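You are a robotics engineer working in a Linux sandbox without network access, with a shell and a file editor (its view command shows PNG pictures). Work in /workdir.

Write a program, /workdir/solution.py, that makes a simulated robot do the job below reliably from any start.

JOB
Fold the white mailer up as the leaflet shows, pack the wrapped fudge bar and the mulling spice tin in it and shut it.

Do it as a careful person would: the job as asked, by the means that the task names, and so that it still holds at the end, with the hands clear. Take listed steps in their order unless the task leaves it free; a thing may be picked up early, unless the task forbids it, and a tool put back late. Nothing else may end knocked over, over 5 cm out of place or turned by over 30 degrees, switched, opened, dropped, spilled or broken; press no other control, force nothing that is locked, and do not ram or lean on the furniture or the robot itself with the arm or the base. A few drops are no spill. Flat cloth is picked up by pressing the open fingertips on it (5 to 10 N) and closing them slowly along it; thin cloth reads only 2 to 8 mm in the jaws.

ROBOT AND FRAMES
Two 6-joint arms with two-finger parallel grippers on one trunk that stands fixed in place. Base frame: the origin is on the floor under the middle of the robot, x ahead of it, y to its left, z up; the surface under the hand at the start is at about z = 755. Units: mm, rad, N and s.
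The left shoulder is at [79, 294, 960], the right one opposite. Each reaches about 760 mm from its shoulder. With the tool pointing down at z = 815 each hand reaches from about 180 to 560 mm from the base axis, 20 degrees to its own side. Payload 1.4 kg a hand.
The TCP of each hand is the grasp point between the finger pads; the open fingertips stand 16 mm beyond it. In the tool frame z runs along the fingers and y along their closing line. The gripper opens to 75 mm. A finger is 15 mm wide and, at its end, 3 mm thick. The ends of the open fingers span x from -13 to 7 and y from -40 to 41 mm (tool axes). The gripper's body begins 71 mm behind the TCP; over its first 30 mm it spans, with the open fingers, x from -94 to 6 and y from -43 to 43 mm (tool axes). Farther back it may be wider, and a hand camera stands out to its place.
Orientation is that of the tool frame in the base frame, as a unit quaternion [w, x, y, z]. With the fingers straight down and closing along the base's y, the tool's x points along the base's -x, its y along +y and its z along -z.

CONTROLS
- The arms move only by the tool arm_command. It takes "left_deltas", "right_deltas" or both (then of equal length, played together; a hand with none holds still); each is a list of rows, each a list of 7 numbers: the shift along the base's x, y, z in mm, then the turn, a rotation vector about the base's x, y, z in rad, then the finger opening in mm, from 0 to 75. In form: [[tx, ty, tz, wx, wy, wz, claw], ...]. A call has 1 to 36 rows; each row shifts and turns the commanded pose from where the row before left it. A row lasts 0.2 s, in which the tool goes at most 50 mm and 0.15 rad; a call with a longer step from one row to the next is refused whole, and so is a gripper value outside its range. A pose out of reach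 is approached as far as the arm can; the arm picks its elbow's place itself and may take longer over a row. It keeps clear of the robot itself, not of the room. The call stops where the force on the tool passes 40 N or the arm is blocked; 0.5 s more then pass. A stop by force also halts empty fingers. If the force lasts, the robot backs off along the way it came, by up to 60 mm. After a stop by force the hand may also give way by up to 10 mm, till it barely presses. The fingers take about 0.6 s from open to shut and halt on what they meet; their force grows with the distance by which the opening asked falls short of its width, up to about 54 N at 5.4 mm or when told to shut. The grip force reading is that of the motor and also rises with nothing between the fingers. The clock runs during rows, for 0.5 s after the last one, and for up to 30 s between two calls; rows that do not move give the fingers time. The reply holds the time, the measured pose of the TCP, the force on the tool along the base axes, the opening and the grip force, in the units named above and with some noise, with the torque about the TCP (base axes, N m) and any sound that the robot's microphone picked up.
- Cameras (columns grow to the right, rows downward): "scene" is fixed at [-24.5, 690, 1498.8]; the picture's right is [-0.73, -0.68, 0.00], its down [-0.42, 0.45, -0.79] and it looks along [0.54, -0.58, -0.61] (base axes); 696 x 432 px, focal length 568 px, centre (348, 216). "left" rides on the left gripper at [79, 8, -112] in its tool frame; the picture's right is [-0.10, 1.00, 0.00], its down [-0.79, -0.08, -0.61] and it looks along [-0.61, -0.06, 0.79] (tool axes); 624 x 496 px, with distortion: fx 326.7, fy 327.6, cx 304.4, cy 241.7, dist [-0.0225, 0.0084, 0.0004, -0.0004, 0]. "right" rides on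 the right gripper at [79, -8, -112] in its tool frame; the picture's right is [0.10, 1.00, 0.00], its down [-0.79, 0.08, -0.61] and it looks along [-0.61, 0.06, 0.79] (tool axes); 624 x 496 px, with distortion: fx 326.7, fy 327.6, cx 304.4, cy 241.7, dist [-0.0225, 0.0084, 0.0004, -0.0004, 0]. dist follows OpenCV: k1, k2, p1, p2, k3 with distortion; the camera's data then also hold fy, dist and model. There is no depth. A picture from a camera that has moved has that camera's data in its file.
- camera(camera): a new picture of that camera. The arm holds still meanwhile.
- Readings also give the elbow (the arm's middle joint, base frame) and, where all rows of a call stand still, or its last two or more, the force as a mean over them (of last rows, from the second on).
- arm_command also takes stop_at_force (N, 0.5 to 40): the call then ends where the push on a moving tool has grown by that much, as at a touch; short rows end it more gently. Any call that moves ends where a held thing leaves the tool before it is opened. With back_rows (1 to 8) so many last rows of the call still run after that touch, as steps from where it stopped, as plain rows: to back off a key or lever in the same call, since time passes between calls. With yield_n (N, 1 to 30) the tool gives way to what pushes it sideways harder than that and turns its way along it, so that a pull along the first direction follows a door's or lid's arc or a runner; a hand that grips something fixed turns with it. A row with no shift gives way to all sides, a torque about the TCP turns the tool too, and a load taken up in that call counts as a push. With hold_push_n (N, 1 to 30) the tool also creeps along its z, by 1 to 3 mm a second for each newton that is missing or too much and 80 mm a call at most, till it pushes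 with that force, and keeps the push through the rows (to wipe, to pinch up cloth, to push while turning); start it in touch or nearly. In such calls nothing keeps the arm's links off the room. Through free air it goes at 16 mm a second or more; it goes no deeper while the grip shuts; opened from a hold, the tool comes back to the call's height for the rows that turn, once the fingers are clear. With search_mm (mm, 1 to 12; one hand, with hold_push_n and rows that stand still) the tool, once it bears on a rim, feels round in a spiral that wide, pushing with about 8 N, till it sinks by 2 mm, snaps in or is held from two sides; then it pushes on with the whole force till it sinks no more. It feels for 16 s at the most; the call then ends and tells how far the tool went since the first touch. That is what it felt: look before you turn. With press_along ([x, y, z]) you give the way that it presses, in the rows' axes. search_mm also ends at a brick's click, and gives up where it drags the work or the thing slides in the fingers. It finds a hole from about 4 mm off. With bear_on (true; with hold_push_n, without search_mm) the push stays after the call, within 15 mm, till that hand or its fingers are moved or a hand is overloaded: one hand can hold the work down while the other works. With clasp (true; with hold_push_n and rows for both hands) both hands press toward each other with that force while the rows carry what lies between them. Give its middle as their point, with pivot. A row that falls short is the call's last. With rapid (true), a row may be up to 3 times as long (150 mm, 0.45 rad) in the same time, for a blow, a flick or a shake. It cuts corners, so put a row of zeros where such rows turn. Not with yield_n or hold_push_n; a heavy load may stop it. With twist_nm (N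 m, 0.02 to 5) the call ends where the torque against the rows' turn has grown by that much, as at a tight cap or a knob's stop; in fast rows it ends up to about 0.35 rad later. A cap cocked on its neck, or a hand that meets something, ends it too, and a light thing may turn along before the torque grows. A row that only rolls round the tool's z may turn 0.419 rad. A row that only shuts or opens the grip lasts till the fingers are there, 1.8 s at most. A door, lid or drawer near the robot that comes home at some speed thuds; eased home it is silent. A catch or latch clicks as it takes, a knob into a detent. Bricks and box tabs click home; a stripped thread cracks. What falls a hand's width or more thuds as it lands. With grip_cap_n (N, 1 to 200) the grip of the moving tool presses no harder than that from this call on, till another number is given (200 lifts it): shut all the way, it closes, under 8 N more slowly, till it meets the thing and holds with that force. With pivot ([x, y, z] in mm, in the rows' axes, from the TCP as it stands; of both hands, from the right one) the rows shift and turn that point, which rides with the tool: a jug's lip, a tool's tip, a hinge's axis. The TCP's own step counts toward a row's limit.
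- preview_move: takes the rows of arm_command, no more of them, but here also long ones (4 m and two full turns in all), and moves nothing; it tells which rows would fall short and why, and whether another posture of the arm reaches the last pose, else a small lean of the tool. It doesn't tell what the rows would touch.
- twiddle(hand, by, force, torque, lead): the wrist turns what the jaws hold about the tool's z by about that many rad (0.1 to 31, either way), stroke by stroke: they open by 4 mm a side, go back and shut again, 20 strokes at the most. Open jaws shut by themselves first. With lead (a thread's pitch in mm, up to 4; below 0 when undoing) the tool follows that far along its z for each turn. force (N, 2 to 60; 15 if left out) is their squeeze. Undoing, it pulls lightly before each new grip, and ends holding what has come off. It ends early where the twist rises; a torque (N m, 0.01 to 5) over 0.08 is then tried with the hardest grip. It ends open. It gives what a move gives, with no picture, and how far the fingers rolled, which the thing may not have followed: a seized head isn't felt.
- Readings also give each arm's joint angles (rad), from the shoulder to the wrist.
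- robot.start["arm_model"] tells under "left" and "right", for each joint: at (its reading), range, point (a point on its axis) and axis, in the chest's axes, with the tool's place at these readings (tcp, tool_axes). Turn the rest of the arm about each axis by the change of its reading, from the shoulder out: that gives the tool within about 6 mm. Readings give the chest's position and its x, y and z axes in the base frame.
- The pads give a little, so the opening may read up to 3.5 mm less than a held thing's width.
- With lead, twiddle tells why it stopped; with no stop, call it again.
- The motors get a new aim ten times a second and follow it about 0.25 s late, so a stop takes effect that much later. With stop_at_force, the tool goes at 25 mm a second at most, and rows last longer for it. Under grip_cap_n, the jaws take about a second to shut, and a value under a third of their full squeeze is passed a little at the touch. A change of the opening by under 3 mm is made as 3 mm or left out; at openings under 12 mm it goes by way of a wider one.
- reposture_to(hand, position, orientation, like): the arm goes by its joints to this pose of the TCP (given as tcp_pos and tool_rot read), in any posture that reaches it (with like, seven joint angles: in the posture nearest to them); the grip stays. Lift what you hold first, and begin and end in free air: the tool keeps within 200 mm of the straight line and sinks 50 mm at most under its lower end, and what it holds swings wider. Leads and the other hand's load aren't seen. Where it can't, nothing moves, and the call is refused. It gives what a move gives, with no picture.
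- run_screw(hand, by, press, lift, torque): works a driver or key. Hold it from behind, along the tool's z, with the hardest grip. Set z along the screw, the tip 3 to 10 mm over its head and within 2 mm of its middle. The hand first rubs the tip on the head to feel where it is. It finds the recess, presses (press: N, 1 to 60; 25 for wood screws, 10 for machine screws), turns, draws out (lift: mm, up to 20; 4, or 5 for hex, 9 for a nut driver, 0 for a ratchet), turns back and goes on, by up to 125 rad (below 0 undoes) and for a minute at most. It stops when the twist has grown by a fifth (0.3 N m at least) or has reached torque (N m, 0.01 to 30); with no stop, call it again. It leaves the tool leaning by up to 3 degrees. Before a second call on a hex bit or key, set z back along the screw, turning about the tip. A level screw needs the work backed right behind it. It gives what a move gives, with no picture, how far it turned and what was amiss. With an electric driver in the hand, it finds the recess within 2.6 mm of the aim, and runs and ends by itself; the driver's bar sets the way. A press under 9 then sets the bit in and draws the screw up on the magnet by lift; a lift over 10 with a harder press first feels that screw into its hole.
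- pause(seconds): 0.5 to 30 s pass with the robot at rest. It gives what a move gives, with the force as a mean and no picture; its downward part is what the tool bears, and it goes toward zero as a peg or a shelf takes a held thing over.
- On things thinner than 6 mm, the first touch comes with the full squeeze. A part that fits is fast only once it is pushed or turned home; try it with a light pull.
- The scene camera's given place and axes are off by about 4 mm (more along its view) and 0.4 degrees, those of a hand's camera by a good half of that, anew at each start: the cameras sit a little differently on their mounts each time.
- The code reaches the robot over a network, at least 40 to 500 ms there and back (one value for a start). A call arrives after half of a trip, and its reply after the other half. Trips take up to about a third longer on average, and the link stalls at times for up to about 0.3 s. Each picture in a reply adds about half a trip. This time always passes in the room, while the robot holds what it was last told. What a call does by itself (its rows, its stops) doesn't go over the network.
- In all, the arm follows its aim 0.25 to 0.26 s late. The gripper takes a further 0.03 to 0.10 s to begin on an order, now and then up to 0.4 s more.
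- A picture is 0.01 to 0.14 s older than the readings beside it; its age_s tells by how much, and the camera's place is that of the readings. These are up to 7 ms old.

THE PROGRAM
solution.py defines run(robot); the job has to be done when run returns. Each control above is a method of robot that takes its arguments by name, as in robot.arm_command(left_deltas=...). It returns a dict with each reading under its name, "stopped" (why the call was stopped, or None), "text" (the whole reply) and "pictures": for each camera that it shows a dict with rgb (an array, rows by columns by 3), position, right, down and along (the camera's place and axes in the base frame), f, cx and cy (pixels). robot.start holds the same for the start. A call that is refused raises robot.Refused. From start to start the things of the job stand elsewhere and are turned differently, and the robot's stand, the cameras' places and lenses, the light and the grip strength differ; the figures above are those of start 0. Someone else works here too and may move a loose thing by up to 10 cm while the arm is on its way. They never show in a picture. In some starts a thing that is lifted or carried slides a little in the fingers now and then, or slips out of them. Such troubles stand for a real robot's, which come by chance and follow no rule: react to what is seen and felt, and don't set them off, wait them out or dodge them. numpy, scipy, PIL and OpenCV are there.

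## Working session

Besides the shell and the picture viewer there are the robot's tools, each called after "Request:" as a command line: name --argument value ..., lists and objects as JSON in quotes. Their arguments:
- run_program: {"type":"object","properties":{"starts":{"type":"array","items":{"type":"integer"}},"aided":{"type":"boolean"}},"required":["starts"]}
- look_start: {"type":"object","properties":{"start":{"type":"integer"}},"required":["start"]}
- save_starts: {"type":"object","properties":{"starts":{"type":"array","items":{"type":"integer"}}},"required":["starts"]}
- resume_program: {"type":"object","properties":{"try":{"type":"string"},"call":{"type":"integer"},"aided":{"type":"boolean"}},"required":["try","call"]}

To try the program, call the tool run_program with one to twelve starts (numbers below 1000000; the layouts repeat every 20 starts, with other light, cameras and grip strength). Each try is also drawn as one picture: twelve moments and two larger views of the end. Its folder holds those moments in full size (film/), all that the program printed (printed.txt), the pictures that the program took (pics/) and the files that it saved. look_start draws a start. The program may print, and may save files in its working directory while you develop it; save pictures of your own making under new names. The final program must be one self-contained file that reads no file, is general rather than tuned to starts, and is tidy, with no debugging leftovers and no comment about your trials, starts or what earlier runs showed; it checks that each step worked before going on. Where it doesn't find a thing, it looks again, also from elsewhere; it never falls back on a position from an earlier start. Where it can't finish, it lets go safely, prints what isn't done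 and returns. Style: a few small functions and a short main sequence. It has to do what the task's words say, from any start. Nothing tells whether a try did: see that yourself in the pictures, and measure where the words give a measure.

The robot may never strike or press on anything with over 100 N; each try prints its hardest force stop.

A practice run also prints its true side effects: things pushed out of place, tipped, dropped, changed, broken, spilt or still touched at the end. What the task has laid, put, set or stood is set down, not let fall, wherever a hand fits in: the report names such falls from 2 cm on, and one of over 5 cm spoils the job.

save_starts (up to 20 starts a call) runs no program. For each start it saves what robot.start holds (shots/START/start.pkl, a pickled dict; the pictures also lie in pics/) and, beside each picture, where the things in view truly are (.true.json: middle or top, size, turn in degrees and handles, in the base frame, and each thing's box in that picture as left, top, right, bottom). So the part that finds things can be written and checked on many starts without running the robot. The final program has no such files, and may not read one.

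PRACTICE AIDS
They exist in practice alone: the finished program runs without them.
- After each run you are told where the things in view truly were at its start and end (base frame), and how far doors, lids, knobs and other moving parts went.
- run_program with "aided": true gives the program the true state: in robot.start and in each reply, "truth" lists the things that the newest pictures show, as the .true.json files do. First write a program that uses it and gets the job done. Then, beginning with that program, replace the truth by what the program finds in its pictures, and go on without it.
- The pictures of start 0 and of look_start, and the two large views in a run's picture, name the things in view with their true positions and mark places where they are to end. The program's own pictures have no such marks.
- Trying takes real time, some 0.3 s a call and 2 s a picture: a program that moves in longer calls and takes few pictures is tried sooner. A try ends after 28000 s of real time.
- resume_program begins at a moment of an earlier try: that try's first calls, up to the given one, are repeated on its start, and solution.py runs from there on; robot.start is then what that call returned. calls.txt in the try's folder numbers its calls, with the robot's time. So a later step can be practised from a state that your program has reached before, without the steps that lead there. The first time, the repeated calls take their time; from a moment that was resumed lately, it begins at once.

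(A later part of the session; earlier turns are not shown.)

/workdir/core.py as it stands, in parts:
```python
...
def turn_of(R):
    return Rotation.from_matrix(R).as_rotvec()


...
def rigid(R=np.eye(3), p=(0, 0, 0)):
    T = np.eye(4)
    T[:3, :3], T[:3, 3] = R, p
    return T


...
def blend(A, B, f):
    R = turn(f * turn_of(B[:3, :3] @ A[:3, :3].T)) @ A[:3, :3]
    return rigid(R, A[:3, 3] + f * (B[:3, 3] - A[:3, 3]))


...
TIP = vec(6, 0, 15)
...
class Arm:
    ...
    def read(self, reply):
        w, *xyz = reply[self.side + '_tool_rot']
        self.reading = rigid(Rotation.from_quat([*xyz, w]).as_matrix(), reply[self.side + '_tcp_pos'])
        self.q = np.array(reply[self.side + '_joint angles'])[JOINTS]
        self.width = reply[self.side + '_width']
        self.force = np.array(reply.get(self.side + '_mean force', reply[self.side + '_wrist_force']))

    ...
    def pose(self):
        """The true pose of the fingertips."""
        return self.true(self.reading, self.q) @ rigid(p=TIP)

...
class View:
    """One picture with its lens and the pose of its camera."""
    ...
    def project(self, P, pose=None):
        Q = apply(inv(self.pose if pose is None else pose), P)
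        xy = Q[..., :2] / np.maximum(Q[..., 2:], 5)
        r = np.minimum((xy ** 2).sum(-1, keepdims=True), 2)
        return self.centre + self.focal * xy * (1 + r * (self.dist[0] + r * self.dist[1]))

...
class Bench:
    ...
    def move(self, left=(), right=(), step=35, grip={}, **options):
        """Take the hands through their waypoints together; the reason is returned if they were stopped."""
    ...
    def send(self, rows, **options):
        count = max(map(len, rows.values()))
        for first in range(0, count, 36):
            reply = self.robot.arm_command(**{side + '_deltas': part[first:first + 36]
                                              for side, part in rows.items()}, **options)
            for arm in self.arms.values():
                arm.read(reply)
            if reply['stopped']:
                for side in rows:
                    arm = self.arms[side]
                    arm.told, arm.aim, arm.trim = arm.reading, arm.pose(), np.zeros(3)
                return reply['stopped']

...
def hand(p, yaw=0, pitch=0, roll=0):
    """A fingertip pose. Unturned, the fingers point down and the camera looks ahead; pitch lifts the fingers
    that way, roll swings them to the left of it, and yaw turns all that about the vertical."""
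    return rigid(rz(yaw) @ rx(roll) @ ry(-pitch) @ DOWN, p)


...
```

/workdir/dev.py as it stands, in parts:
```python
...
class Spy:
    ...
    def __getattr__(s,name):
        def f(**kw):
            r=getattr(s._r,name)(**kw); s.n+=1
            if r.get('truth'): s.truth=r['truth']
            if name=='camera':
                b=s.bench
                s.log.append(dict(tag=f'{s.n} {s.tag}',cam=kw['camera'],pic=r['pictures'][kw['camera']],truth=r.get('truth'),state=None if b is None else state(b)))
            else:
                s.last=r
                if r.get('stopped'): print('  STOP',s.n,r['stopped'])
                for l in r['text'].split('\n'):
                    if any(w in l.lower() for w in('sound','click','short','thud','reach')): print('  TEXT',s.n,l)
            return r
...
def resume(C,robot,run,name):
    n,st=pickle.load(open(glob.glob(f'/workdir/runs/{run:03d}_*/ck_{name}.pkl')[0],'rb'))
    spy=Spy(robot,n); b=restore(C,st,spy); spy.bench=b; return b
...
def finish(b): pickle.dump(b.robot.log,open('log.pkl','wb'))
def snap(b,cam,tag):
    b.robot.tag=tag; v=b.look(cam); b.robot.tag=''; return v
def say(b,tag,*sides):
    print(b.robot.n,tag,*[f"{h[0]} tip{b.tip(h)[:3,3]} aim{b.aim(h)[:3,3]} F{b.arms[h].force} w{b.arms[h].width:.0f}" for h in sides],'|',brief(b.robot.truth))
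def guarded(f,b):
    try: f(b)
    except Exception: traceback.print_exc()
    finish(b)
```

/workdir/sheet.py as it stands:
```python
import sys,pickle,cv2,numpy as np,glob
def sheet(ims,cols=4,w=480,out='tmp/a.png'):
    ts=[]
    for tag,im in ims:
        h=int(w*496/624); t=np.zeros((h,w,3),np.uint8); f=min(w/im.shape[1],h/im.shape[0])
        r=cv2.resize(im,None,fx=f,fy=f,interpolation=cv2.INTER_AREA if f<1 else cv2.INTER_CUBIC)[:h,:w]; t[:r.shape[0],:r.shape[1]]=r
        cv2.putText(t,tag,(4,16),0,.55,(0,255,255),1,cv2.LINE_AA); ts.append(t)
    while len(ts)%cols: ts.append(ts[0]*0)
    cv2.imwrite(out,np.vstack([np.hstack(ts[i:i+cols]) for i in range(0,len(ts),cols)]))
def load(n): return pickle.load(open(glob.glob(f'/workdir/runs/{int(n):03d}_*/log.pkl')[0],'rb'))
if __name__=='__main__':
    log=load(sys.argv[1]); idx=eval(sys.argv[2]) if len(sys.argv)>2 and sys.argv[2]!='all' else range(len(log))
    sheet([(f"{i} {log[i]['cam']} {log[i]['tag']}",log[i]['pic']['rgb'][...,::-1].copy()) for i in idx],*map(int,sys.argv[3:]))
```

Request:
run_program --starts '[1]' --aided true

```text
start 1: the program ran to its end; ended at 117 s after 87 calls; force stops 0; side effects: none; picture: runs/004_start1/film.png
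truly, at the start (base frame, mm): white mailer middle [325.0, 80.0, 756.0], turned -90.0 degrees; wrapped fudge bar middle [493.0, 380.0, 764.0], turned 13.0 degrees; white mailer inside top [329.0, 80.0, 758.0], turned -90.0 degrees; mulling spice tin middle [490.0, -304.0, 764.0], turned -168.0 degrees; white mailer left inner wall middle [325.0, 266.0, 756.0], turned to 0.0 degrees (shut 90.0, open 0.0); white mailer left wall top middle [325.0, 233.0, 756.0], turned to 0.0 degrees (shut 90.0, open 0.0); white mailer right inner wall middle [325.0, -106.0, 756.0], turned to 0.0 degrees (shut 90.0, open 0.0); white mailer left front ear middle [242.0, 189.0, 756.0], turned to -0.0 degrees (shut 90.0, open 0.0); white mailer left outer wall middle [325.0, 199.0, 756.0], turned to -0.0 degrees (shut 90.0, open 0.0); white mailer right wall top middle [325.0, -73.0, 756.0], turned to 0.0 degrees (shut 90.0, open 0.0); white mailer left back ear middle [408.0, 189.0, 756.0], turned to 0.0 degrees (shut 90.0, open 0.0); white mailer right outer wall middle [325.0, -39.0, 756.0], turned to -0.0 degrees (shut 90.0, open 0.0)
truly, at the end (base frame, mm): white mailer middle [332.0, 70.0, 757.0], turned -90.0 degrees; wrapped fudge bar middle [493.0, 380.0, 764.0], turned 13.0 degrees; white mailer inside top [336.0, 70.0, 758.0], turned -90.0 degrees; mulling spice tin middle [490.0, -304.0, 764.0], turned -168.0 degrees; white mailer left outer wall middle [331.0, 189.0, 757.0], turned to 0.0 degrees (shut 90.0, open 0.0); white mailer left wall top middle [331.0, 223.0, 757.0], turned to -0.0 degrees (shut 90.0, open 0.0); white mailer left front ear middle [248.0, 178.0, 757.0], turned to 0.0 degrees (shut 90.0, open 0.0); white mailer left back ear middle [414.0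, 179.0, 757.0], turned to 0.0 degrees (shut 90.0, open 0.0); white mailer front wall middle [247.0, 70.0, 757.0], turned to 0.1 degrees (shut 90.0, open 0.0); white mailer back wall middle [416.0, 70.0, 756.0], turned to 0.0 degrees (shut 90.0, open 0.0); white mailer left inner wall middle [331.0, 256.0, 757.0], turned to -0.0 degrees (shut 90.0, open 0.0); white mailer right inner wall middle [332.0, -116.0, 757.0], turned to -0.0 degrees (shut 90.0, open 0.0); white mailer right wall top middle [332.0, -83.0, 757.0], turned to -0.0 degrees (shut 90.0, open 0.0); white mailer right outer wall middle [332.0, -49.0, 757.0], turned to 0.0 degrees (shut 90.0, open 0.0); white mailer left lid wing middle [499.0, 169.0, 757.0], turned to 0.0 degrees (shut 90.0, open 0.0); white mailer lid middle [499.0, 70.0, 757.0], turned to -0.0 degrees (shut 90.0, open 0.0)
truly, parts that move: white mailer left inner wall turns from 90 (shut) to 0 (open) degrees: 0 at the start, 0 to 0 on the way, -0 at the end; white mailer left wall top turns from 90 (shut) to 0 (open) degrees: 0 at the start, 0 to 0 on the way, -0 at the end; white mailer right inner wall turns from 90 (shut) to 0 (open) degrees: 0 at the start, 0 to 0 on the way, -0 at the end; white mailer left front ear turns from 90 (shut) to 0 (open) degrees: -0 at the start, -0 to -0 on the way, 0 at the end; white mailer left outer wall turns from 90 (shut) to 0 (open) degrees: -0 at the start, -0 to -0 on the way, 0 at the end; white mailer right wall top turns from 90 (shut) to 0 (open) degrees: 0 at the start, 0 to 0 on the way, -0 at the end; white mailer left back ear turns from 90 (shut) to 0 (open) degrees: 0 at the start, 0 to 0 on the way, 0 at the end; white mailer right outer wall turns from 90 (shut) to 0 (open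) degrees: -0 at the start, -0 to 0.1 on the way, 0 at the end
, 'size': [81.0, 49.0, 18.0], 'yaw': -168.0, 'tilt': 0, 'foot_top_z': [755.0, 773.0]}, {'name': 'white mailer left outer wall', 'centre': [331.0, 189.0, 757.0], 'moves': 'turns', 'axis': [1.0, 0.0, 0.0], 'pivot': [331.0, 158.0, 757.0], 'now': 0.0, 'shut_open': [90.0, 0.0]}, {'name': 'white mailer left wall top', 'centre': [331.0, 223.0, 757.0], 'moves': 'turns', 'axis': [1.0, 0.0, 0.0], 'pivot': [331.0, 219.0, 757.0], 'now': -0.0, 'shut_open': [90.0, 0.0]}, {'name': 'white mailer left front ear', 'centre': [248.0, 178.0, 757.0], 'handles': [[252.0, 196.0, 757.0]], 'moves': 'turns', 'axis': [1.0, 0.0, 0.0], 'pivot': [246.0, 154.0, 757.0], 'now': 0.0, 'shut_open': [90.0, 0.0]}, {'name': 'white mailer left back ear', 'centre': [414.0, 179.0, 757.0], 'handles': [[411.0, 197.0, 757.0]], 'moves': 'turns', 'axis': [1.0, 0.0, 0.0], 'pivot': [417.0, 155.0, 756.0], 'now': 0.0, 'shut_open': [90.0, 0.0]}, {'name': 'white mailer front wall', 'centre': [247.0, 70.0, 757.0], 'moves': 'turns', 'axis': [0.0, 1.0, 0.0], 'pivot': [278.0, 70.0, 757.0], 'now': 0.1, 'shut_open': [90.0, 0.0]}, {'name': 'white mailer back wall', 'centre': [416.0, 70.0, 756.0], 'moves': 'turns', 'axis': [0.0, -1.0, 0.0], 'pivot': [386.0, 70.0, 756.0], 'now': 0.0, 'shut_open': [90.0, 0.0]}, {'name': 'white mailer left inner wall', 'centre': [331.0, 256.0, 757.0], 'handles': [[331.0, 278.0, 757.0]], 'moves': 'turns', 'axis': [1.0, 0.0, 0.0], 'pivot': [331.0, 226.0, 757.0], 'now': -0.0, 'shut_open': [90.0, 0.0]}, {'name': 'white mailer right inner wall', 'centre': [332.0, -116.0, 757.0], 'handles': [[332.0, -139.0, 757.0]], 'moves': 'turns', 'axis': [-1.0, 0.0, 0.0], 'pivot': [332.0, -86.0, 757.0], 'now': -0.0, 'shut_open': [90.0, 0.0]}, {'name': 'white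 mailer right wall top', 'centre': [332.0, -83.0, 757.0], 'moves': 'turns', 'axis': [-1.0, 0.0, 0.0], 'pivot': [332.0, -80.0, 757.0], 'now': -0.0, 'shut_open': [90.0, 0.0]}, {'name': 'white mailer right outer wall', 'centre': [332.0, -49.0, 757.0], 'moves': 'turns', 'axis': [-1.0, 0.0, 0.0], 'pivot': [332.0, -19.0, 757.0], 'now': 0.0, 'shut_open': [90.0, 0.0]}, {'name': 'white mailer left lid wing', 'centre': [499.0, 169.0, 757.0], 'handles': [[510.0, 191.0, 757.0]], 'moves': 'turns', 'axis': [1.0, 0.0, 0.0], 'pivot': [497.0, 147.0, 757.0], 'now': 0.0, 'shut_open': [90.0, 0.0]}, {'name': 'white mailer lid', 'centre': [499.0, 70.0, 757.0], 'moves': 'turns', 'axis': [0.0, -1.0, 0.0], 'pivot': [447.0, 70.0, 757.0], 'now': -0.0, 'shut_open': [90.0, 0.0]}]
```

```bash
cd /workdir; cat $(ls -d runs/* | tail -1)/printed.txt | cut -c1-260
```

```text
mount [-3.4 -0.8 -1. ] [np.float64(0.9538461538461539), np.float64(0.3054814347870037)]
left 0 325 [0.4 0.4 0.2 0.1 0.2 0.1]
left 1 384 [0.2 0.2 0.2 0.1 0.1 0.1]
left 2 312 [0.3 0.2 0.5 0.1 0.1 0.1]
left 3 481 [0.2 0.2 0.2 0.1 0.1 0.1]
mount [-1.4 -2.8 -1.6] [np.float64(0.9461538461538461), np.float64(0.2996973568727762)]
right 0 336 [0.4 0.4 0.2 0.1 0.2 0.1]
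right 1 405 [0.2 0.2 0.2 0.1 0.1 0.1]
right 2 302 [0.4 0.2 0.4 0.1 0.1 0.1]
right 3 510 [0.2 0.2 0.2 0.1 0.1 0.1]
[[ 0.8 -0.  -0.5  0.6 -0.3  0.4]
 [-0.6 -0.6 -0.2 -0.5  0.3 -0.6]
 [ 0.  -0.2  0.5  0.6  0.1 -0.2]
 [-0.2  1.5  0.6 -0.9  0.1 -0.3]
 [ 0.1  0.5 -1.  -0.3  0.1 -0.7]
 [-0.5  0.   0.   0.2  0.3  0.4]
 [-0.6  0.1  0.2 -0.6 -0.2  0.1]
 [ 1.  -1.1  1.7  0.6  0.3  0.4]]
[322.9  86.9 755. ] [0.  0.  1.6] [array([-2.3, -0.5,  0.6,  1.7, -0.9, -1. ]), array([ 1.1, -0.7,  1.2, -2.1, -0.2,  3.7])]
MARK cal call 26 t 37.0
(-60, 0, 0, 0) seen [ 2.6 49.3  4. ] read [ 2.9 47.9  5.8] down [  1.  -0. 100.] F [-1.4  0.7  7. ] 182 [0.2 0.1 0.1 0.1 0.1 0.1]
(-60, -20, 0, 0) seen [ 2.3 50.1  8.3] read [ 1.9 49.4 11.6] down [-32.  -1.  95.] F [-1.   0.8  6.7] 176 [0.3 0.1 0.2 0.1 0.2 0.1]
(-60, 15, 0, 0) seen [ 2.1 49.4  4.1] read [ 3.  48.7  5.8] down [26. -1. 97.] F [-1.4  0.3  7.6] 221 [0.2 0.1 0.2 0.1 0.1 0.1]
(-60, 30, 0, 0) seen [ 2.3 49.7  3.7] read [ 3.4 48.8  5.1] down [51. -1. 86.] F [-3.7  3.2 12.4] 327 [0.2 0.2 0.1 0.1 0.  0.1]
(-60, 42, 0, 0) seen [ 2.5 49.   3.9] read [ 9.6 43.3  5.3] down [70. -2. 71.] F [-2.1  1.3  7.4] 410 [0.1 0.3 0.1 0.  0.  0. ]
(0, 0, -25, 0) seen [-3.9 55.2  4.4] read [ 2.4 48.8  5.2] down [ 1. 43. 90.] F [-1.1  1.7  6.7] 249 [0.1 0.2 0.3 0.1 0.2 0. ]
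(0, 0, -45, 0) seen [-3.8 53.2  4.5] read [ 2.5 46.4  5.3] down [ 1. 73. 69.] F [-0.8  0.2  4.3] 288 [0.1 0.4 0.4 0.1 0.1 0. ]
(0, 0, -58, 0) seen [-6.  55.3  5.2] read [ 0.4 47.6  5.4] down [-1. 86. 51.] F [-1.3  0.   3.7] 278 [0.2 0.5 0.4 0.1 0.1 0.1]
(0, 25, -45, 0) seen [ 2.  49.   3.2] read [ 5.7 46.4  5.2] down [32. 73. 60.] F [-0.8  0.8  4.5] 208 [1.1 2.1 0.7 0.1 0.1 0.3]
(0, 0, -25, 75) seen [-2.6 57.9  4.8] read [ 3.9 49.   5.9] down [ 1. 43. 90.] F [-0.7  1.6  7. ] 216 [0.2 0.2 0.3 0.1 0.2 0.1]
(0, 0, -50, 75) seen [-2.9 55.4  5.4] read [ 3.4 47.1  6.1] down [ 0. 78. 62.] F [-1.1  0.7  5.2] 292 [0.1 0.3 0.3 0.1 0.1 0.1]
(0, 0, -65, 75) seen [-4.4 57.4  5.5] read [ 1.8 47.7  6.4] down [-1. 92. 39.] F [-1.3  0.2  4.5] 290 [0.2 0.7 0.7 0.1 0.1 0.1]
[{'name': 'white mailer', 'centre': [332.0, 70.0, 757.0], 'size': [176.0, 108.0, 3.0], 'yaw': -90.0, 'tilt': 0, 'foot_top_z': [755.0, 758.0]}, {'name': 'wrapped fudge bar', 'centre': [493.0, 380.0, 764.0], 'size': [92.0, 46.0, 18.0], 'yaw': 13.0, 'tilt': 0, 'f
```

```bash
cd /workdir; cat > solution.py <<'E'
import sys; sys.path.insert(0,'/workdir')
from exp_common import *
def main(b):
    b.move(right=[hand((0,-20,60),60,20)],left=[hand((-30,160,80))],grip={'right':0,'left':40})
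    b.move(right=[hand((-20,0,15),60,20)]); b.move(right=[hand((-20,0,-12),60,20)],step=8); say(b,'hold','right')
    w=40
    def L(y,z,x=-78,roll=-40): return hand((x,y,z),0,0,roll)@rigid(p=(0,-w/2,0))
    b.move(left=[L(150,25)]); snap(b,'left','pre'); snap(b,'scene','pre')
    b.move(left=[L(148,-3)],step=8); say(b,'down','left')
    for y in (142,137,132,128):
        b.move(left=[L(y,-2)],step=4); say(b,f'y{y}','left')
    snap(b,'left','pushed')
    for a in (5,10,20,30,45,60,75,90):
        r=43; b.move(left=[L(85+r*np.cos(np.radians(a)),1.5+r*np.sin(np.radians(a)))],step=4); say(b,f'a{a}','left')
        if a in(20,60,90): snap(b,'left',f'a{a}')
    b.move(left=[L(150,50)],step=10); say(b,'off','left'); snap(b,'left','off')
    b.robot.pause(seconds=5); say(b,'5s','left'); snap(b,'scene','off')
def run(robot): guarded(main,resume(C,robot,4,'cal'))
E
cat > last.sh <<'E'
#!/bin/bash
d=$(ls -d /workdir/runs/* | tail -1); echo $d; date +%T; cut -c1-${W:-230} $d/printed.txt
n=$(basename $d | cut -c1-3); [ -f $d/log.pkl ] && python3 /workdir/sheet.py $((10#$n)) "${1:-all}" ${2:-4} ${3:-400}
E
chmod +x last.sh
```

```text
(no output)
```

Request:
resume_program --try "004_start1" --call 26 --aided true

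```text
start 1: the program ran to its end; ended at 70 s after 27 calls; force stops 0; side effects: gift box is still touched; picture: runs/005_start1/film.png
truly, at the start (base frame, mm): white mailer middle [325.0, 80.0, 756.0], turned -90.0 degrees; wrapped fudge bar middle [493.0, 380.0, 764.0], turned 13.0 degrees; white mailer inside top [329.0, 80.0, 758.0], turned -90.0 degrees; mulling spice tin middle [490.0, -304.0, 764.0], turned -168.0 degrees; white mailer left inner wall middle [325.0, 266.0, 756.0], turned to 0.0 degrees (shut 90.0, open 0.0); white mailer left wall top middle [325.0, 233.0, 756.0], turned to 0.0 degrees (shut 90.0, open 0.0); white mailer right inner wall middle [325.0, -106.0, 756.0], turned to 0.0 degrees (shut 90.0, open 0.0); white mailer left front ear middle [242.0, 189.0, 756.0], turned to -0.0 degrees (shut 90.0, open 0.0); white mailer left outer wall middle [325.0, 199.0, 756.0], turned to -0.0 degrees (shut 90.0, open 0.0); white mailer right wall top middle [325.0, -73.0, 756.0], turned to 0.0 degrees (shut 90.0, open 0.0); white mailer left back ear middle [408.0, 189.0, 756.0], turned to 0.0 degrees (shut 90.0, open 0.0); white mailer right outer wall middle [325.0, -39.0, 756.0], turned to -0.0 degrees (shut 90.0, open 0.0)
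truly, at the end (base frame, mm): white mailer middle [325.0, 80.0, 756.0], turned -90.0 degrees; wrapped fudge bar middle [493.0, 380.0, 764.0], turned 13.0 degrees; white mailer inside top [329.0, 80.0, 758.0], turned -90.0 degrees; mulling spice tin middle [490.0, -304.0, 764.0], turned -168.0 degrees; white mailer front wall middle [241.0, 80.0, 756.0], turned to 0.0 degrees (shut 90.0, open 0.0); white mailer left front ear middle [242.0, 189.0, 757.0], turned to 0.0 degrees (shut 90.0, open 0.0); white mailer back wall middle [410.0, 80.0, 756.0], turned to 0.0 degrees (shut 90.0, open 0.0); white mailer left wall top middle [325.0, 233.0, 757.0], turned to -0.0 degrees (shut 90.0, open 0.0); white mailer left outer wall middle [325.0, 199.0, 756.0], turned to 0.0 degrees (shut 90.0, open 0.0); white mailer left inner wall middle [325.0, 266.0, 757.0], turned to -0.0 degrees (shut 90.0, open 0.0); white mailer right outer wall middle [325.0, -39.0, 756.0], turned to 0.0 degrees (shut 90.0, open 0.0); white mailer right front ear middle [242.0, -28.0, 757.0], turned to 0.0 degrees (shut 90.0, open 0.0); white mailer left back ear middle [408.0, 189.0, 756.0], turned to 0.0 degrees (shut 90.0, open 0.0); white mailer right back ear middle [408.0, -29.0, 756.0], turned to 0.0 degrees (shut 90.0, open 0.0); white mailer right wall top middle [325.0, -73.0, 757.0], turned to -0.0 degrees (shut 90.0, open 0.0); white mailer lid middle [493.0, 80.0, 756.0], turned to -0.0 degrees (shut 90.0, open 0.0)
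truly, parts that move: white mailer left inner wall turns from 90 (shut) to 0 (open) degrees: 0 at the start, 0 to 0 on the way, -0 at the end; white mailer left wall top turns from 90 (shut) to 0 (open) degrees: 0 at the start, 0 to 0 on the way, -0 at the end; white mailer right inner wall turns from 90 (shut) to 0 (open) degrees: 0 at the start, 0 to 0 on the way, -0 at the end; white mailer left front ear turns from 90 (shut) to 0 (open) degrees: -0 at the start, -0 to -0 on the way, 0 at the end; white mailer left outer wall turns from 90 (shut) to 0 (open) degrees: -0 at the start, -0 to -0 on the way, 0 at the end; white mailer right wall top turns from 90 (shut) to 0 (open) degrees: 0 at the start, 0 to 0 on the way, -0 at the end; white mailer left back ear turns from 90 (shut) to 0 (open) degrees: 0 at the start, 0 to 0 on the way, 0 at the end; white mailer right outer wall turns from 90 (shut) to 0 (open) degrees: -0 at the start, -0 to -0 on the way, 0 at the end
29 hold r tip[-17.9   1.9   6.1] aim[-20.   0. -12.] F[-0.5 -1.9  7.7] w0 | M[325.0, 80.0, 756.0] y-90.0 t0 
  TEXT 33 left hand out of reach, approached as far as the arm can: row 3 (row 3: the arm would meet the robot's body; short by 6.0 mm and 0.0 rad)
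33 down l tip[-75.4 135.4  24.7] aim[-78.  132.7   9.9] F[-0.1  0.   0.5] w40 | M[325.0, 80.0, 756.0] y-90.0 t0 
34 y142 l tip[-77.  130.3  23.6] aim[-78.  126.7  10.9] F[ 0.9  0.2 -0.1] w40 | M[325.0, 80.0, 756.0] y-90.0 t0 
35 y137 l tip[-77.9 125.7  23.1] aim[-78.  121.7  10.9] F[ 1.5 -0.4 -0.7] w40 | M[325.0, 80.0, 756.0] y-90.0 t0 
36 y132 l tip[-78.6 120.5  22.4] aim[-78.  116.7  10.9] F[ 1.5  1.3 -1.8] w40 | M[325.0, 80.0, 756.0] y-90.0 t0 
37 y128 l tip[-78.1 116.6  22.1] aim[-78.  112.7  10.9] F[ 1.3  1.1 -1.2] w40 | M[325.0, 80.0, 756.0] y-90.0 t0 
39 a5 l tip[-77.9 116.   29. ] aim[-78.  112.5  18.1] F[ 0.9  0.5 -0.9] w40 | M[325.0, 80.0, 756.0] y-90.0 t0 
40 a10 l tip[-78.9 115.4  32.9] aim[-78.  112.   21.8] F[ 2.5  0.3 -2.6] w40 | M[325.0, 80.0, 756.0] y-90.0 t0 
41 a20 l tip[-80.6 114.2  38.9] aim[-78.  110.1  29.1] F[-0.6  0.  -1.5] w40 | M[325.0, 80.0, 756.0] y-90.0 t0 
43 a30 l tip[-80.4 110.5  47.2] aim[-78.  106.9  35.9] F[-0.4 -0.2 -1.6] w40 | M[325.0, 80.0, 756.0] y-90.0 t0 
44 a45 l tip[-80.6 103.8  55.8] aim[-78.  100.1  44.8] F[ 0.6 -0.4 -2.3] w40 | M[325.0, 80.0, 756.0] y-90.0 t0 
45 a60 l tip[-80.8  94.5  62.9] aim[-78.   91.2  51.6] F[ 0.   0.2 -1.1] w40 | M[325.0, 80.0, 756.0] y-90.0 t0 
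47 a75 l tip[-79.2  84.4  67.9] aim[-78.   80.8  55.9] F[ 1.4  1.4 -0.5] w40 | M[325.0, 80.0, 756.0] y-90.0 t0 
48 a90 l tip[-78.9  72.2  70.4] aim[-78.   69.7  57.4] F[ 1.8  1.3 -1.6] w40 | M[325.0, 80.0, 756.0] y-90.0 t0 
50 off l tip[-79.4 134.9  77.4] aim[-78.  134.7  62.9] F[-1.4 -2.4 -1.2] w40 | M[325.0, 80.0, 756.0] y-90.0 t0 
52 5s l tip[-79.4 134.9  77.4] aim[-78.  134.7  62.9] F[-1.4 -2.4 -1.2] w40 | M[325.0, 80.0, 756.0] y-90.0 t0
```

```bash
cd /workdir; ./last.sh
```

```text
/workdir/runs/005_start1
18:38:24
29 hold r tip[-17.9   1.9   6.1] aim[-20.   0. -12.] F[-0.5 -1.9  7.7] w0 | M[325.0, 80.0, 756.0] y-90.0 t0 
  TEXT 33 left hand out of reach, approached as far as the arm can: row 3 (row 3: the arm would meet the robot's body; short by 6.0 mm and 0.0 rad)
33 down l tip[-75.4 135.4  24.7] aim[-78.  132.7   9.9] F[-0.1  0.   0.5] w40 | M[325.0, 80.0, 756.0] y-90.0 t0 
34 y142 l tip[-77.  130.3  23.6] aim[-78.  126.7  10.9] F[ 0.9  0.2 -0.1] w40 | M[325.0, 80.0, 756.0] y-90.0 t0 
35 y137 l tip[-77.9 125.7  23.1] aim[-78.  121.7  10.9] F[ 1.5 -0.4 -0.7] w40 | M[325.0, 80.0, 756.0] y-90.0 t0 
36 y132 l tip[-78.6 120.5  22.4] aim[-78.  116.7  10.9] F[ 1.5  1.3 -1.8] w40 | M[325.0, 80.0, 756.0] y-90.0 t0 
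37 y128 l tip[-78.1 116.6  22.1] aim[-78.  112.7  10.9] F[ 1.3  1.1 -1.2] w40 | M[325.0, 80.0, 756.0] y-90.0 t0 
39 a5 l tip[-77.9 116.   29. ] aim[-78.  112.5  18.1] F[ 0.9  0.5 -0.9] w40 | M[325.0, 80.0, 756.0] y-90.0 t0 
40 a10 l tip[-78.9 115.4  32.9] aim[-78.  112.   21.8] F[ 2.5  0.3 -2.6] w40 | M[325.0, 80.0, 756.0] y-90.0 t0 
41 a20 l tip[-80.6 114.2  38.9] aim[-78.  110.1  29.1] F[-0.6  0.  -1.5] w40 | M[325.0, 80.0, 756.0] y-90.0 t0 
43 a30 l tip[-80.4 110.5  47.2] aim[-78.  106.9  35.9] F[-0.4 -0.2 -1.6] w40 | M[325.0, 80.0, 756.0] y-90.0 t0 
44 a45 l tip[-80.6 103.8  55.8] aim[-78.  100.1  44.8] F[ 0.6 -0.4 -2.3] w40 | M[325.0, 80.0, 756.0] y-90.0 t0 
45 a60 l tip[-80.8  94.5  62.9] aim[-78.   91.2  51.6] F[ 0.   0.2 -1.1] w40 | M[325.0, 80.0, 756.0] y-90.0 t0 
47 a75 l tip[-79.2  84.4  67.9] aim[-78.   80.8  55.9] F[ 1.4  1.4 -0.5] w40 | M[325.0, 80.0, 756.0] y-90.0 t0 
48 a90 l tip[-78.9  72.2  70.4] aim[-78.   69.7  57.4] F[ 1.8  1.3 -1.6] w40 | M[325.0, 80.0, 756.0] y-90.0 t0 
50 off l tip[-79.4 134.9  77.4] aim[-78.  134.7  62.9] F[-1.4 -2.4 -1.2] w40 | M[325.0, 80.0, 756.0] y-90.0 t0 
52 5s l tip[-79.4 134.9  77.4] aim[-78.  134.7  62.9] F[-1.4 -2.4 -1.2] w40 | M[325.0, 80.0, 756.0] y-90.0 t0 
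```

View /workdir/tmp/a.png

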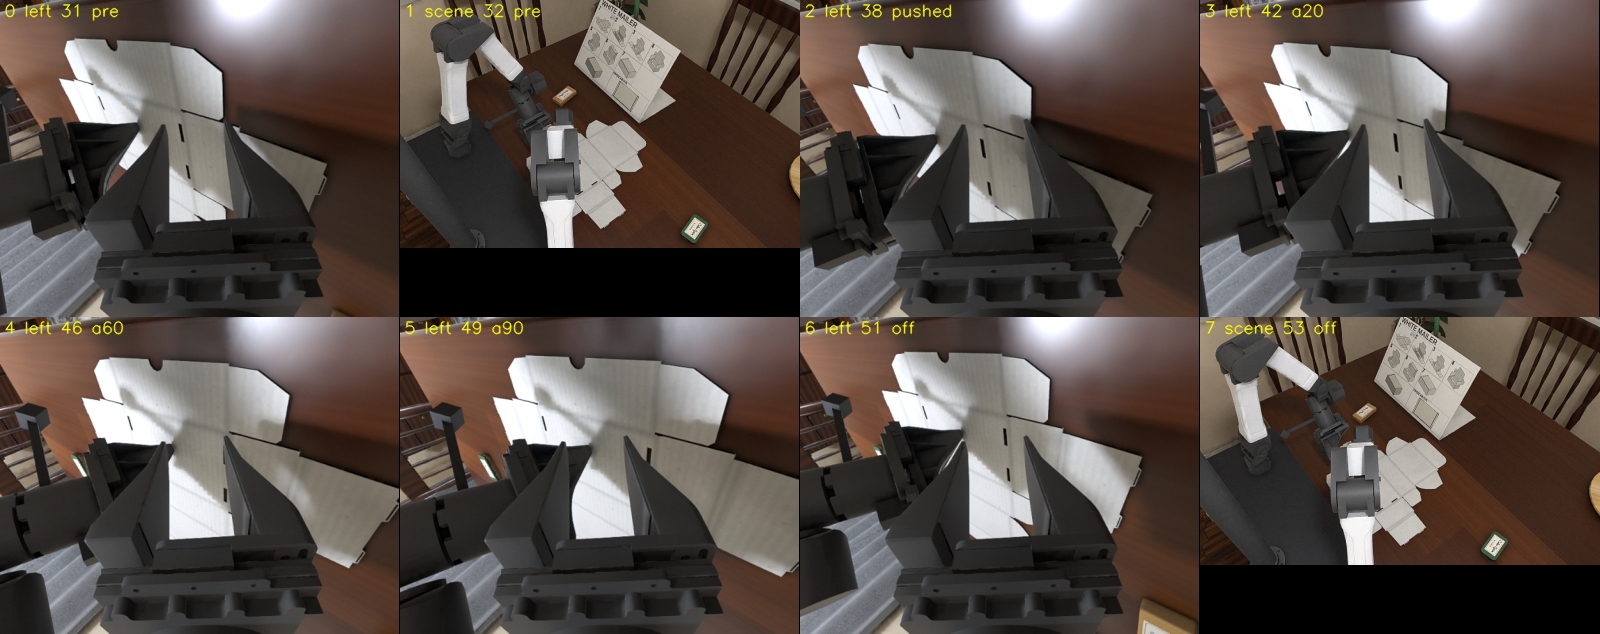

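```bash
cd /workdir; cat > tmp/t.py <<'E'
import sys; sys.path.insert(0,'/workdir')
from core import *; import pickle
def tri(obs):
    V=[(View(pickle.load(open(f'shots/{i}/start.pkl','rb'))['pictures']['scene']),uv) for i,uv in obs]
    r=least_squares(lambda p:np.concatenate([v.project(p)-uv for v,uv in V]),[100,400,850]); print(r.x.round(),r.fun.round())
tri([(5,(348,390)),(6,(472,396)),(9,(402,378)),(15,(466,400)),(19,(443,367)),(10,(192,160)),(14,(184,157))])
tri([(13,(525,132)),(16,(566,108)),(4,(541,152)),(11,(410,368))])
im=[cv2.imread(f'shots/{i}/pics/000_scene.png') for i in (11,19,9)]
cv2.imwrite('tmp/a.png',np.hstack([cv2.resize(im[0][150:432,150:480],None,fx=2,fy=2),cv2.resize((((im[1][150:432,366:696]/255.)**.5)*255).astype('u1'),None,fx=2,fy=2)]))
E
python3 tmp/t.py
cat > solution.py <<'E'
import sys; sys.path.insert(0,'/workdir')
from exp_common import *
def main(b):
    a=b.arms['left']
    def prev(T1,T2,n=30):
        rows=[]; told=a.told
        for T in [T1]+[blend(T1,T2,(k+1)/n) for k in range(n)]:
            T=T@rigid(p=-TIP); rows.append([*(T[:3,3]-told[:3,3]).tolist(),*turn_of(T[:3,:3]@told[:3,:3].T).tolist(),40]); told=T
        return b.robot.preview_move(left_deltas=rows)['text']
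    for z in (757,790,820,850,880):
        print(z,prev(hand((300,150,z)),hand((150,150,z)))[:330].replace('\n',' '))
    for z in (757,820):
        print('yaw-90',z,prev(hand((280,100,z),-90),hand((130,100,z),-90))[:330].replace('\n',' '))
    print('toward other',prev(hand((300,50,800),-90),hand((300,-250,800),-90))[:600].replace('\n',' '))
    print(b.arms['right'].pose()[:3,3])
def run(robot): guarded(main,resume(C,robot,4,'cal'))
E
```

```text
[161. 443. 858.] [  1.  -4.   1.   5.  -4.   5.   3. -10.   2.   5.  -1.  -1.   5.  -2.]
[ 171. -434.  850.] [ 5. -9. -8.  3.  3.  6.  1. -1.]
```

Request:
resume_program --try "004_start1" --call 26 --aided true

```text
start 1: the program ran to its end; ended at 39 s after 8 calls; force stops 0; side effects: none; picture: runs/006_start1/film.png
truly, at the start (base frame, mm): white mailer middle [325.0, 80.0, 756.0], turned -90.0 degrees; wrapped fudge bar middle [493.0, 380.0, 764.0], turned 13.0 degrees; white mailer inside top [329.0, 80.0, 758.0], turned -90.0 degrees; mulling spice tin middle [490.0, -304.0, 764.0], turned -168.0 degrees; white mailer left inner wall middle [325.0, 266.0, 756.0], turned to 0.0 degrees (shut 90.0, open 0.0); white mailer left wall top middle [325.0, 233.0, 756.0], turned to 0.0 degrees (shut 90.0, open 0.0); white mailer right inner wall middle [325.0, -106.0, 756.0], turned to 0.0 degrees (shut 90.0, open 0.0); white mailer left front ear middle [242.0, 189.0, 756.0], turned to -0.0 degrees (shut 90.0, open 0.0); white mailer left outer wall middle [325.0, 199.0, 756.0], turned to -0.0 degrees (shut 90.0, open 0.0); white mailer right wall top middle [325.0, -73.0, 756.0], turned to 0.0 degrees (shut 90.0, open 0.0); white mailer left back ear middle [408.0, 189.0, 756.0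], turned to 0.0 degrees (shut 90.0, open 0.0); white mailer right outer wall middle [325.0, -39.0, 756.0], turned to -0.0 degrees (shut 90.0, open 0.0)
truly, at the end (base frame, mm): white mailer middle [325.0, 80.0, 756.0], turned -90.0 degrees; wrapped fudge bar middle [493.0, 380.0, 764.0], turned 13.0 degrees; white mailer inside top [329.0, 80.0, 758.0], turned -90.0 degrees; mulling spice tin middle [490.0, -304.0, 764.0], turned -168.0 degrees; white mailer right inner wall middle [325.0, -106.0, 756.0], turned to 0.0 degrees (shut 90.0, open 0.0); white mailer left inner wall middle [325.0, 266.0, 756.0], turned to 0.0 degrees (shut 90.0, open 0.0); white mailer right wall top middle [325.0, -73.0, 756.0], turned to 0.0 degrees (shut 90.0, open 0.0); white mailer left wall top middle [325.0, 233.0, 756.0], turned to 0.0 degrees (shut 90.0, open 0.0); white mailer right outer wall middle [325.0, -39.0, 756.0], turned to -0.0 degrees (shut 90.0, open 0.0); white mailer left outer wall middle [325.0, 199.0, 756.0], turned to -0.0 degrees (shut 90.0, open 0.0); white mailer right front ear middle [242.0, -29.0, 756.0], turned to -0.0 degrees (shut 90.0, open 0.0); white mailer left front ear middle [242.0, 189.0, 756.0], turned to -0.0 degrees (shut 90.0, open 0.0); white mailer left back ear middle [408.0, 189.0, 756.0], turned to 0.0 degrees (shut 90.0, open 0.0); white mailer right back ear middle [408.0, -29.0, 756.0], turned to 0.0 degrees (shut 90.0, open 0.0); white mailer left lid wing middle [493.0, 179.0, 756.0], turned to 0.0 degrees (shut 90.0, open 0.0); white mailer right lid wing middle [493.0, -19.0, 756.0], turned to 0.0 degrees (shut 90.0, open 0.0)
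truly, parts that move: white mailer left inner wall turns from 90 (shut) to 0 (open) degrees: 0 at the start, 0 to 0 on the way, 0 at the end; white mailer left wall top turns from 90 (shut) to 0 (open) degrees: 0 at the start, 0 to 0 on the way, 0 at the end; white mailer right inner wall turns from 90 (shut) to 0 (open) degrees: 0 at the start, 0 to 0 on the way, 0 at the end; white mailer left front ear turns from 90 (shut) to 0 (open) degrees: -0 at the start, -0 to -0 on the way, -0 at the end; white mailer left outer wall turns from 90 (shut) to 0 (open) degrees: -0 at the start, -0 to -0 on the way, -0 at the end; white mailer right wall top turns from 90 (shut) to 0 (open) degrees: 0 at the start, 0 to 0 on the way, 0 at the end; white mailer left back ear turns from 90 (shut) to 0 (open) degrees: 0 at the start, 0 to 0 on the way, 0 at the end; white mailer right outer wall turns from 90 (shut) to 0 (open) degrees: -0 at the start, -0 to -0 on the way, -0 at the end
ches the last pose from here)
790 left hand would fall short: row 29, 30, 31 (row 29: the arm would meet the robot's body; short by 5.0 mm and 0.0 rad; no clear posture reaches the last pose from here)
  TEXT 29 left hand would fall short: row 29, 30, 31 (row 29: the arm would meet the robot's body; short by 5.0 mm and 0.0 rad; no clear posture reaches the last pose from here)
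820 left hand would fall short: row 29, 30, 31 (row 29: the arm would meet the robot's body; short by 5.0 mm and 0.0 rad; no clear posture reaches the last pose from here)
  TEXT 30 left hand would fall short: row 29, 30, 31 (row 29: the arm would meet the robot's body; short by 5.0 mm and 0.0 rad; no clear posture reaches the last pose from here)
850 left hand would fall short: row 29, 30, 31 (row 29: the arm would meet the robot's body; short by 5.0 mm and 0.0 rad; no clear posture reaches the last pose from here)
  TEXT 31 every row is in reach
880 every row is in reach
  TEXT 32 left hand would fall short: row 13, 14, 15, 16, 17, 18, 19, 20, 21, 22, 23, 24, 25, 26, 27, 28, 29, 30, 31 (row 13: the arm would meet the robot's body; short by 8.0 mm and 0.0 rad; no clear posture reaches the last pose from here)
yaw-90 757 left hand would fall short: row 13, 14, 15, 16, 17, 18, 19, 20, 21, 22, 23, 24, 25, 26, 27, 28, 29, 30, 31 (row 13: the arm would meet the robot's body; short by 8.0 mm and 0.0 rad; no clear posture reaches the last pose from here)
  TEXT 33 left hand would fall short: row 15, 16, 17, 18, 19, 20, 21, 22, 23, 24, 25, 26, 27, 28, 29, 30, 31 (row 15: the arm would meet the robot's body; short by 4.0 mm and 0.0 rad; no clear posture reaches the last pose from here)
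yaw-90 820 left hand would fall short: row 15, 16, 17, 18, 19, 20, 21, 22, 23, 24, 25, 26, 27, 28, 29, 30, 31 (row 15: the arm would meet the robot's body; short by 4.0 mm and 0.0 rad; no clear posture reaches the last pose from here)
  TEXT 34 left hand would fall short: row 1, 2, 3, 4, 5, 6, 7, 8, 9, 10, 11, 12, 13, 14, 15, 16, 17, 18, 19, 20, 21, 22, 23, 24, 25, 26, 27, 28, 29, 30, 31 (row 1: the arm would meet the other arm; short by 15.0 mm and 0.052 rad; no clear posture reaches the last pose from here)
toward other left hand would fall short: row 1, 2, 3, 4, 5, 6, 7, 8, 9, 10, 11, 12, 13, 14, 15, 16, 17, 18, 19, 20, 21, 22, 23, 24, 25, 26, 27, 28, 29, 30, 31 (row 1: the arm would meet the other arm; short by 15.0 mm and 0.052 rad; no clear posture reaches the last pose from here)
[ 301.8 -160.7  882.5]
```

View /workdir/tmp/a.png

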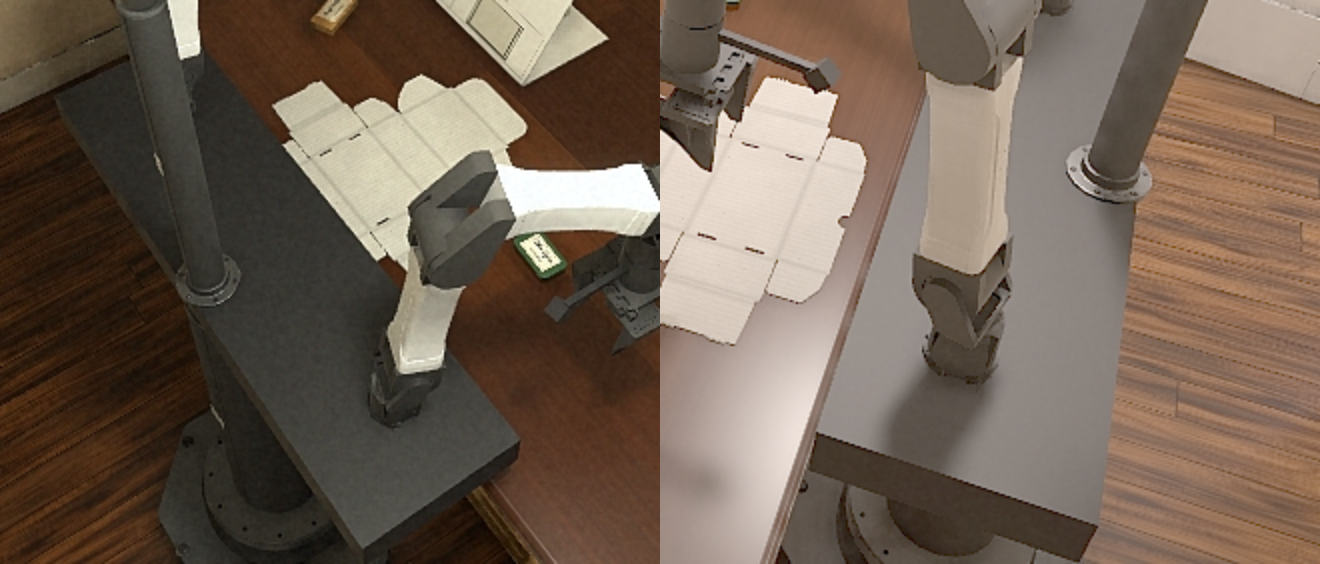

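```bash
cd /workdir; python3 - <<'E'
s=open('core.py').read()
s=s.replace("""            if reply['stopped']:
                for side in rows:
                    arm = self.arms[side]
                    arm.told, arm.aim, arm.trim = arm.reading, arm.pose(), np.zeros(3)
                return reply['stopped']""","""            if reply['stopped'] or 'out of reach' in reply['text']:
                for side in rows:
                    arm = self.arms[side]
                    arm.told, arm.aim, arm.trim = arm.reading, arm.pose(), np.zeros(3)
                return reply['stopped'] or 'out of reach'""")
open('core.py','w').write(s)
s=open('dev.py').read()
s=s.replace("""def guarded(f,b):
    try: f(b)
    except Exception: traceback.print_exc()
    finish(b)""","""def guarded(f,b):
    import sys
    out=sys.stdout; sys.stdout=open('out.txt','w',buffering=1)
    try: f(b)
    except Exception: traceback.print_exc(file=sys.stdout)
    finish(b); sys.stdout=out""").replace("print('  TEXT',s.n,l)","print('  TEXT',s.n,l[:40],l[-130:] if len(l)>40 else '')").replace("if any(w in l.lower()","if name!='preview_move' and any(w in l.lower()")
open('dev.py','w').write(s)
E
sed -i 's#\$d/printed.txt#$d/out.txt#' last.sh
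cat > solution.py <<'E'
import sys; sys.path.insert(0,'/workdir')
from exp_common import *
def main(b):
    b.move(right=[hand((0,-40,60),60,20)],left=[hand((50,180,80))],grip={'right':0,'left':40})
    b.move(right=[hand((-20,-40,15),60,20)]); b.move(right=[hand((-20,-40,-14),60,20)],step=8); say(b,'hold','right')
    w=40
    def L(y,z,x=78,roll=-40): return hand((x,y,z),0,0,roll)@rigid(p=(0,-w/2,0))
    b.move(left=[L(150,25)]); snap(b,'left','pre'); snap(b,'scene','pre')
    b.move(left=[L(148,-3)],step=8); say(b,'down','left')
    for y in (142,137,132,128):
        b.move(left=[L(y,-2)],step=4); say(b,f'y{y}','left')
    snap(b,'left','pushed')
    for a in (5,10,20,30,45,60,75,90):
        r=43; b.move(left=[L(85+r*np.cos(np.radians(a)),1.5+r*np.sin(np.radians(a)))],step=4); say(b,f'a{a}','left')
        if a in(20,60,90): snap(b,'left',f'a{a}')
    b.move(left=[L(150,50)],step=10); say(b,'off','left'); snap(b,'left','off')
    b.robot.pause(seconds=5); say(b,'5s','left'); snap(b,'scene','off')
def run(robot): guarded(main,resume(C,robot,4,'cal'))
E
```

```text
(no output)
```

Request:
resume_program --try "004_start1" --call 26 --aided true

```text
start 1: the program ran to its end; ended at 71 s after 27 calls; force stops 0; side effects: gift box is still touched; picture: runs/007_start1/film.png
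truly, at the start (base frame, mm): white mailer middle [325.0, 80.0, 756.0], turned -90.0 degrees; wrapped fudge bar middle [493.0, 380.0, 764.0], turned 13.0 degrees; white mailer inside top [329.0, 80.0, 758.0], turned -90.0 degrees; mulling spice tin middle [490.0, -304.0, 764.0], turned -168.0 degrees; white mailer left inner wall middle [325.0, 266.0, 756.0], turned to 0.0 degrees (shut 90.0, open 0.0); white mailer left wall top middle [325.0, 233.0, 756.0], turned to 0.0 degrees (shut 90.0, open 0.0); white mailer right inner wall middle [325.0, -106.0, 756.0], turned to 0.0 degrees (shut 90.0, open 0.0); white mailer left front ear middle [242.0, 189.0, 756.0], turned to -0.0 degrees (shut 90.0, open 0.0); white mailer left outer wall middle [325.0, 199.0, 756.0], turned to -0.0 degrees (shut 90.0, open 0.0); white mailer right wall top middle [325.0, -73.0, 756.0], turned to 0.0 degrees (shut 90.0, open 0.0); white mailer left back ear middle [408.0, 189.0, 756.0], turned to 0.0 degrees (shut 90.0, open 0.0); white mailer right outer wall middle [325.0, -39.0, 756.0], turned to -0.0 degrees (shut 90.0, open 0.0)
truly, at the end (base frame, mm): white mailer middle [325.0, 80.0, 756.0], turned -90.0 degrees; wrapped fudge bar middle [493.0, 380.0, 764.0], turned 13.0 degrees; white mailer inside top [329.0, 80.0, 758.0], turned -90.0 degrees; mulling spice tin middle [490.0, -304.0, 764.0], turned -168.0 degrees; white mailer left back ear middle [409.0, 189.0, 757.0], turned to -0.0 degrees (shut 90.0, open 0.0); white mailer front wall middle [241.0, 80.0, 757.0], turned to 0.0 degrees (shut 90.0, open 0.0); white mailer right outer wall middle [325.0, -39.0, 756.0], turned to 0.0 degrees (shut 90.0, open 0.0); white mailer right front ear middle [242.0,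 -28.0, 757.0], turned to 0.0 degrees (shut 90.0, open 0.0); white mailer left wall top middle [326.0, 233.0, 757.0], turned to -0.0 degrees (shut 90.0, open 0.0); white mailer back wall middle [410.0, 80.0, 756.0], turned to 0.0 degrees (shut 90.0, open 0.0); white mailer left outer wall middle [326.0, 199.0, 756.0], turned to 0.0 degrees (shut 90.0, open 0.0); white mailer right wall top middle [325.0, -73.0, 757.0], turned to -0.0 degrees (shut 90.0, open 0.0); white mailer left inner wall middle [326.0, 266.0, 757.0], turned to -0.0 degrees (shut 90.0, open 0.0); white mailer left lid wing middle [493.0, 179.0, 757.0], turned to -0.0 degrees (shut 90.0, open 0.0); white mailer right back ear middle [408.0, -29.0, 756.0], turned to 0.0 degrees (shut 90.0, open 0.0); white mailer right inner wall middle [325.0, -106.0, 757.0], turned to -0.0 degrees (shut 90.0, open 0.0)
truly, parts that move: white mailer left inner wall turns from 90 (shut) to 0 (open) degrees: 0 at the start, 0 to 0 on the way, -0 at the end; white mailer left wall top turns from 90 (shut) to 0 (open) degrees: 0 at the start, 0 to 0 on the way, -0 at the end; white mailer right inner wall turns from 90 (shut) to 0 (open) degrees: 0 at the start, 0 to 0 on the way, -0 at the end; white mailer left front ear turns from 90 (shut) to 0 (open) degrees: -0 at the start, -0 to -0 on the way, 0 at the end; white mailer left outer wall turns from 90 (shut) to 0 (open) degrees: -0 at the start, -0 to -0 on the way, 0 at the end; white mailer right wall top turns from 90 (shut) to 0 (open) degrees: 0 at the start, 0 to 0 on the way, -0 at the end; white mailer left back ear turns from 90 (shut) to 0 (open) degrees: 0 at the start, 0 to 0.1 on the way, -0 at the end; white mailer right outer wall turns from 90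 (shut) to 0 (open) degrees: -0 at the start, -0 to -0 on the way, 0 at the end
```

```bash
cd /workdir; ./last.sh
```

```text
/workdir/runs/007_start1
18:41:59
29 hold r tip[-17.9 -38.3   5.2] aim[-20. -40. -14.] F[-0.8 -2.4  9.9] w0 | M[325.0, 80.0, 756.0] y-90.0 t0 
33 down l tip[ 81.8 134.3  16.1] aim[ 78.  132.7   9.9] F[-0.4  0.5  2.6] w40 | M[325.0, 80.0, 756.0] y-90.0 t0 
34 y142 l tip[ 82.1 132.   16.1] aim[ 78.  126.7  10.9] F[0.7 2.8 4.3] w40 | M[325.0, 80.0, 756.0] y-90.0 t0 
35 y137 l tip[ 82.7 131.   16.3] aim[ 78.  121.7  10.9] F[2.7 3.7 3.3] w40 | M[325.0, 80.0, 756.0] y-90.0 t0 
36 y132 l tip[ 83.5 126.8  16. ] aim[ 78.  116.7  10.9] F[0.8 3.7 3.8] w40 | M[325.0, 80.0, 756.0] y-90.0 t0 
37 y128 l tip[ 84.2 124.8  16.1] aim[ 78.  112.7  10.9] F[1.8 5.8 4.2] w40 | M[325.0, 80.0, 756.0] y-90.0 t0 
39 a5 l tip[ 81.9 119.4  16.6] aim[ 78.  112.5  18.1] F[1.4 2.1 1. ] w40 | M[325.0, 80.0, 756.0] y-90.0 t0 
40 a10 l tip[ 81.6 119.3  17. ] aim[ 78.  112.   21.8] F[ 2.6  2.3 -0.2] w40 | M[325.0, 80.0, 756.0] y-90.0 t0 
41 a20 l tip[ 78.9 113.5  22.7] aim[ 78.  110.1  29.1] F[ 0.7  0.3 -1.8] w40 | M[325.0, 80.0, 756.0] y-90.0 t0 
43 a30 l tip[ 78.1 110.6  29.5] aim[ 78.  106.9  35.9] F[ 3.7  1.  -2. ] w40 | M[325.0, 80.0, 756.0] y-90.0 t0 
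44 a45 l tip[ 78.4 103.2  40.1] aim[ 78.  100.1  44.8] F[ 2.8  1.  -0.4] w40 | M[325.0, 80.0, 756.0] y-90.0 t0 
45 a60 l tip[78.1 94.8 46.1] aim[78.  91.2 51.6] F[ 3.   0.9 -0.6] w40 | M[325.0, 80.0, 756.0] y-90.0 t0 
47 a75 l tip[76.8 84.2 50.1] aim[78.  80.8 55.9] F[ 2.4  0.6 -1.3] w40 | M[325.0, 80.0, 756.0] y-90.0 t0 
48 a90 l tip[76.7 72.4 51.8] aim[78.  69.7 57.4] F[ 1.8  0.8 -0.8] w40 | M[325.0, 80.0, 756.0] y-90.0 t0 
50 off l tip[ 77.1 135.2  61.6] aim[ 78.  134.7  62.9] F[-1.   0.   0.1] w40 | M[325.0, 80.0, 756.0] y-90.0 t0 
52 5s l tip[ 77.1 135.2  61.6] aim[ 78.  134.7  62.9] F[-1.   0.   0.1] w40 | M[325.0, 80.0, 756.0] y-90.0 t0 
```

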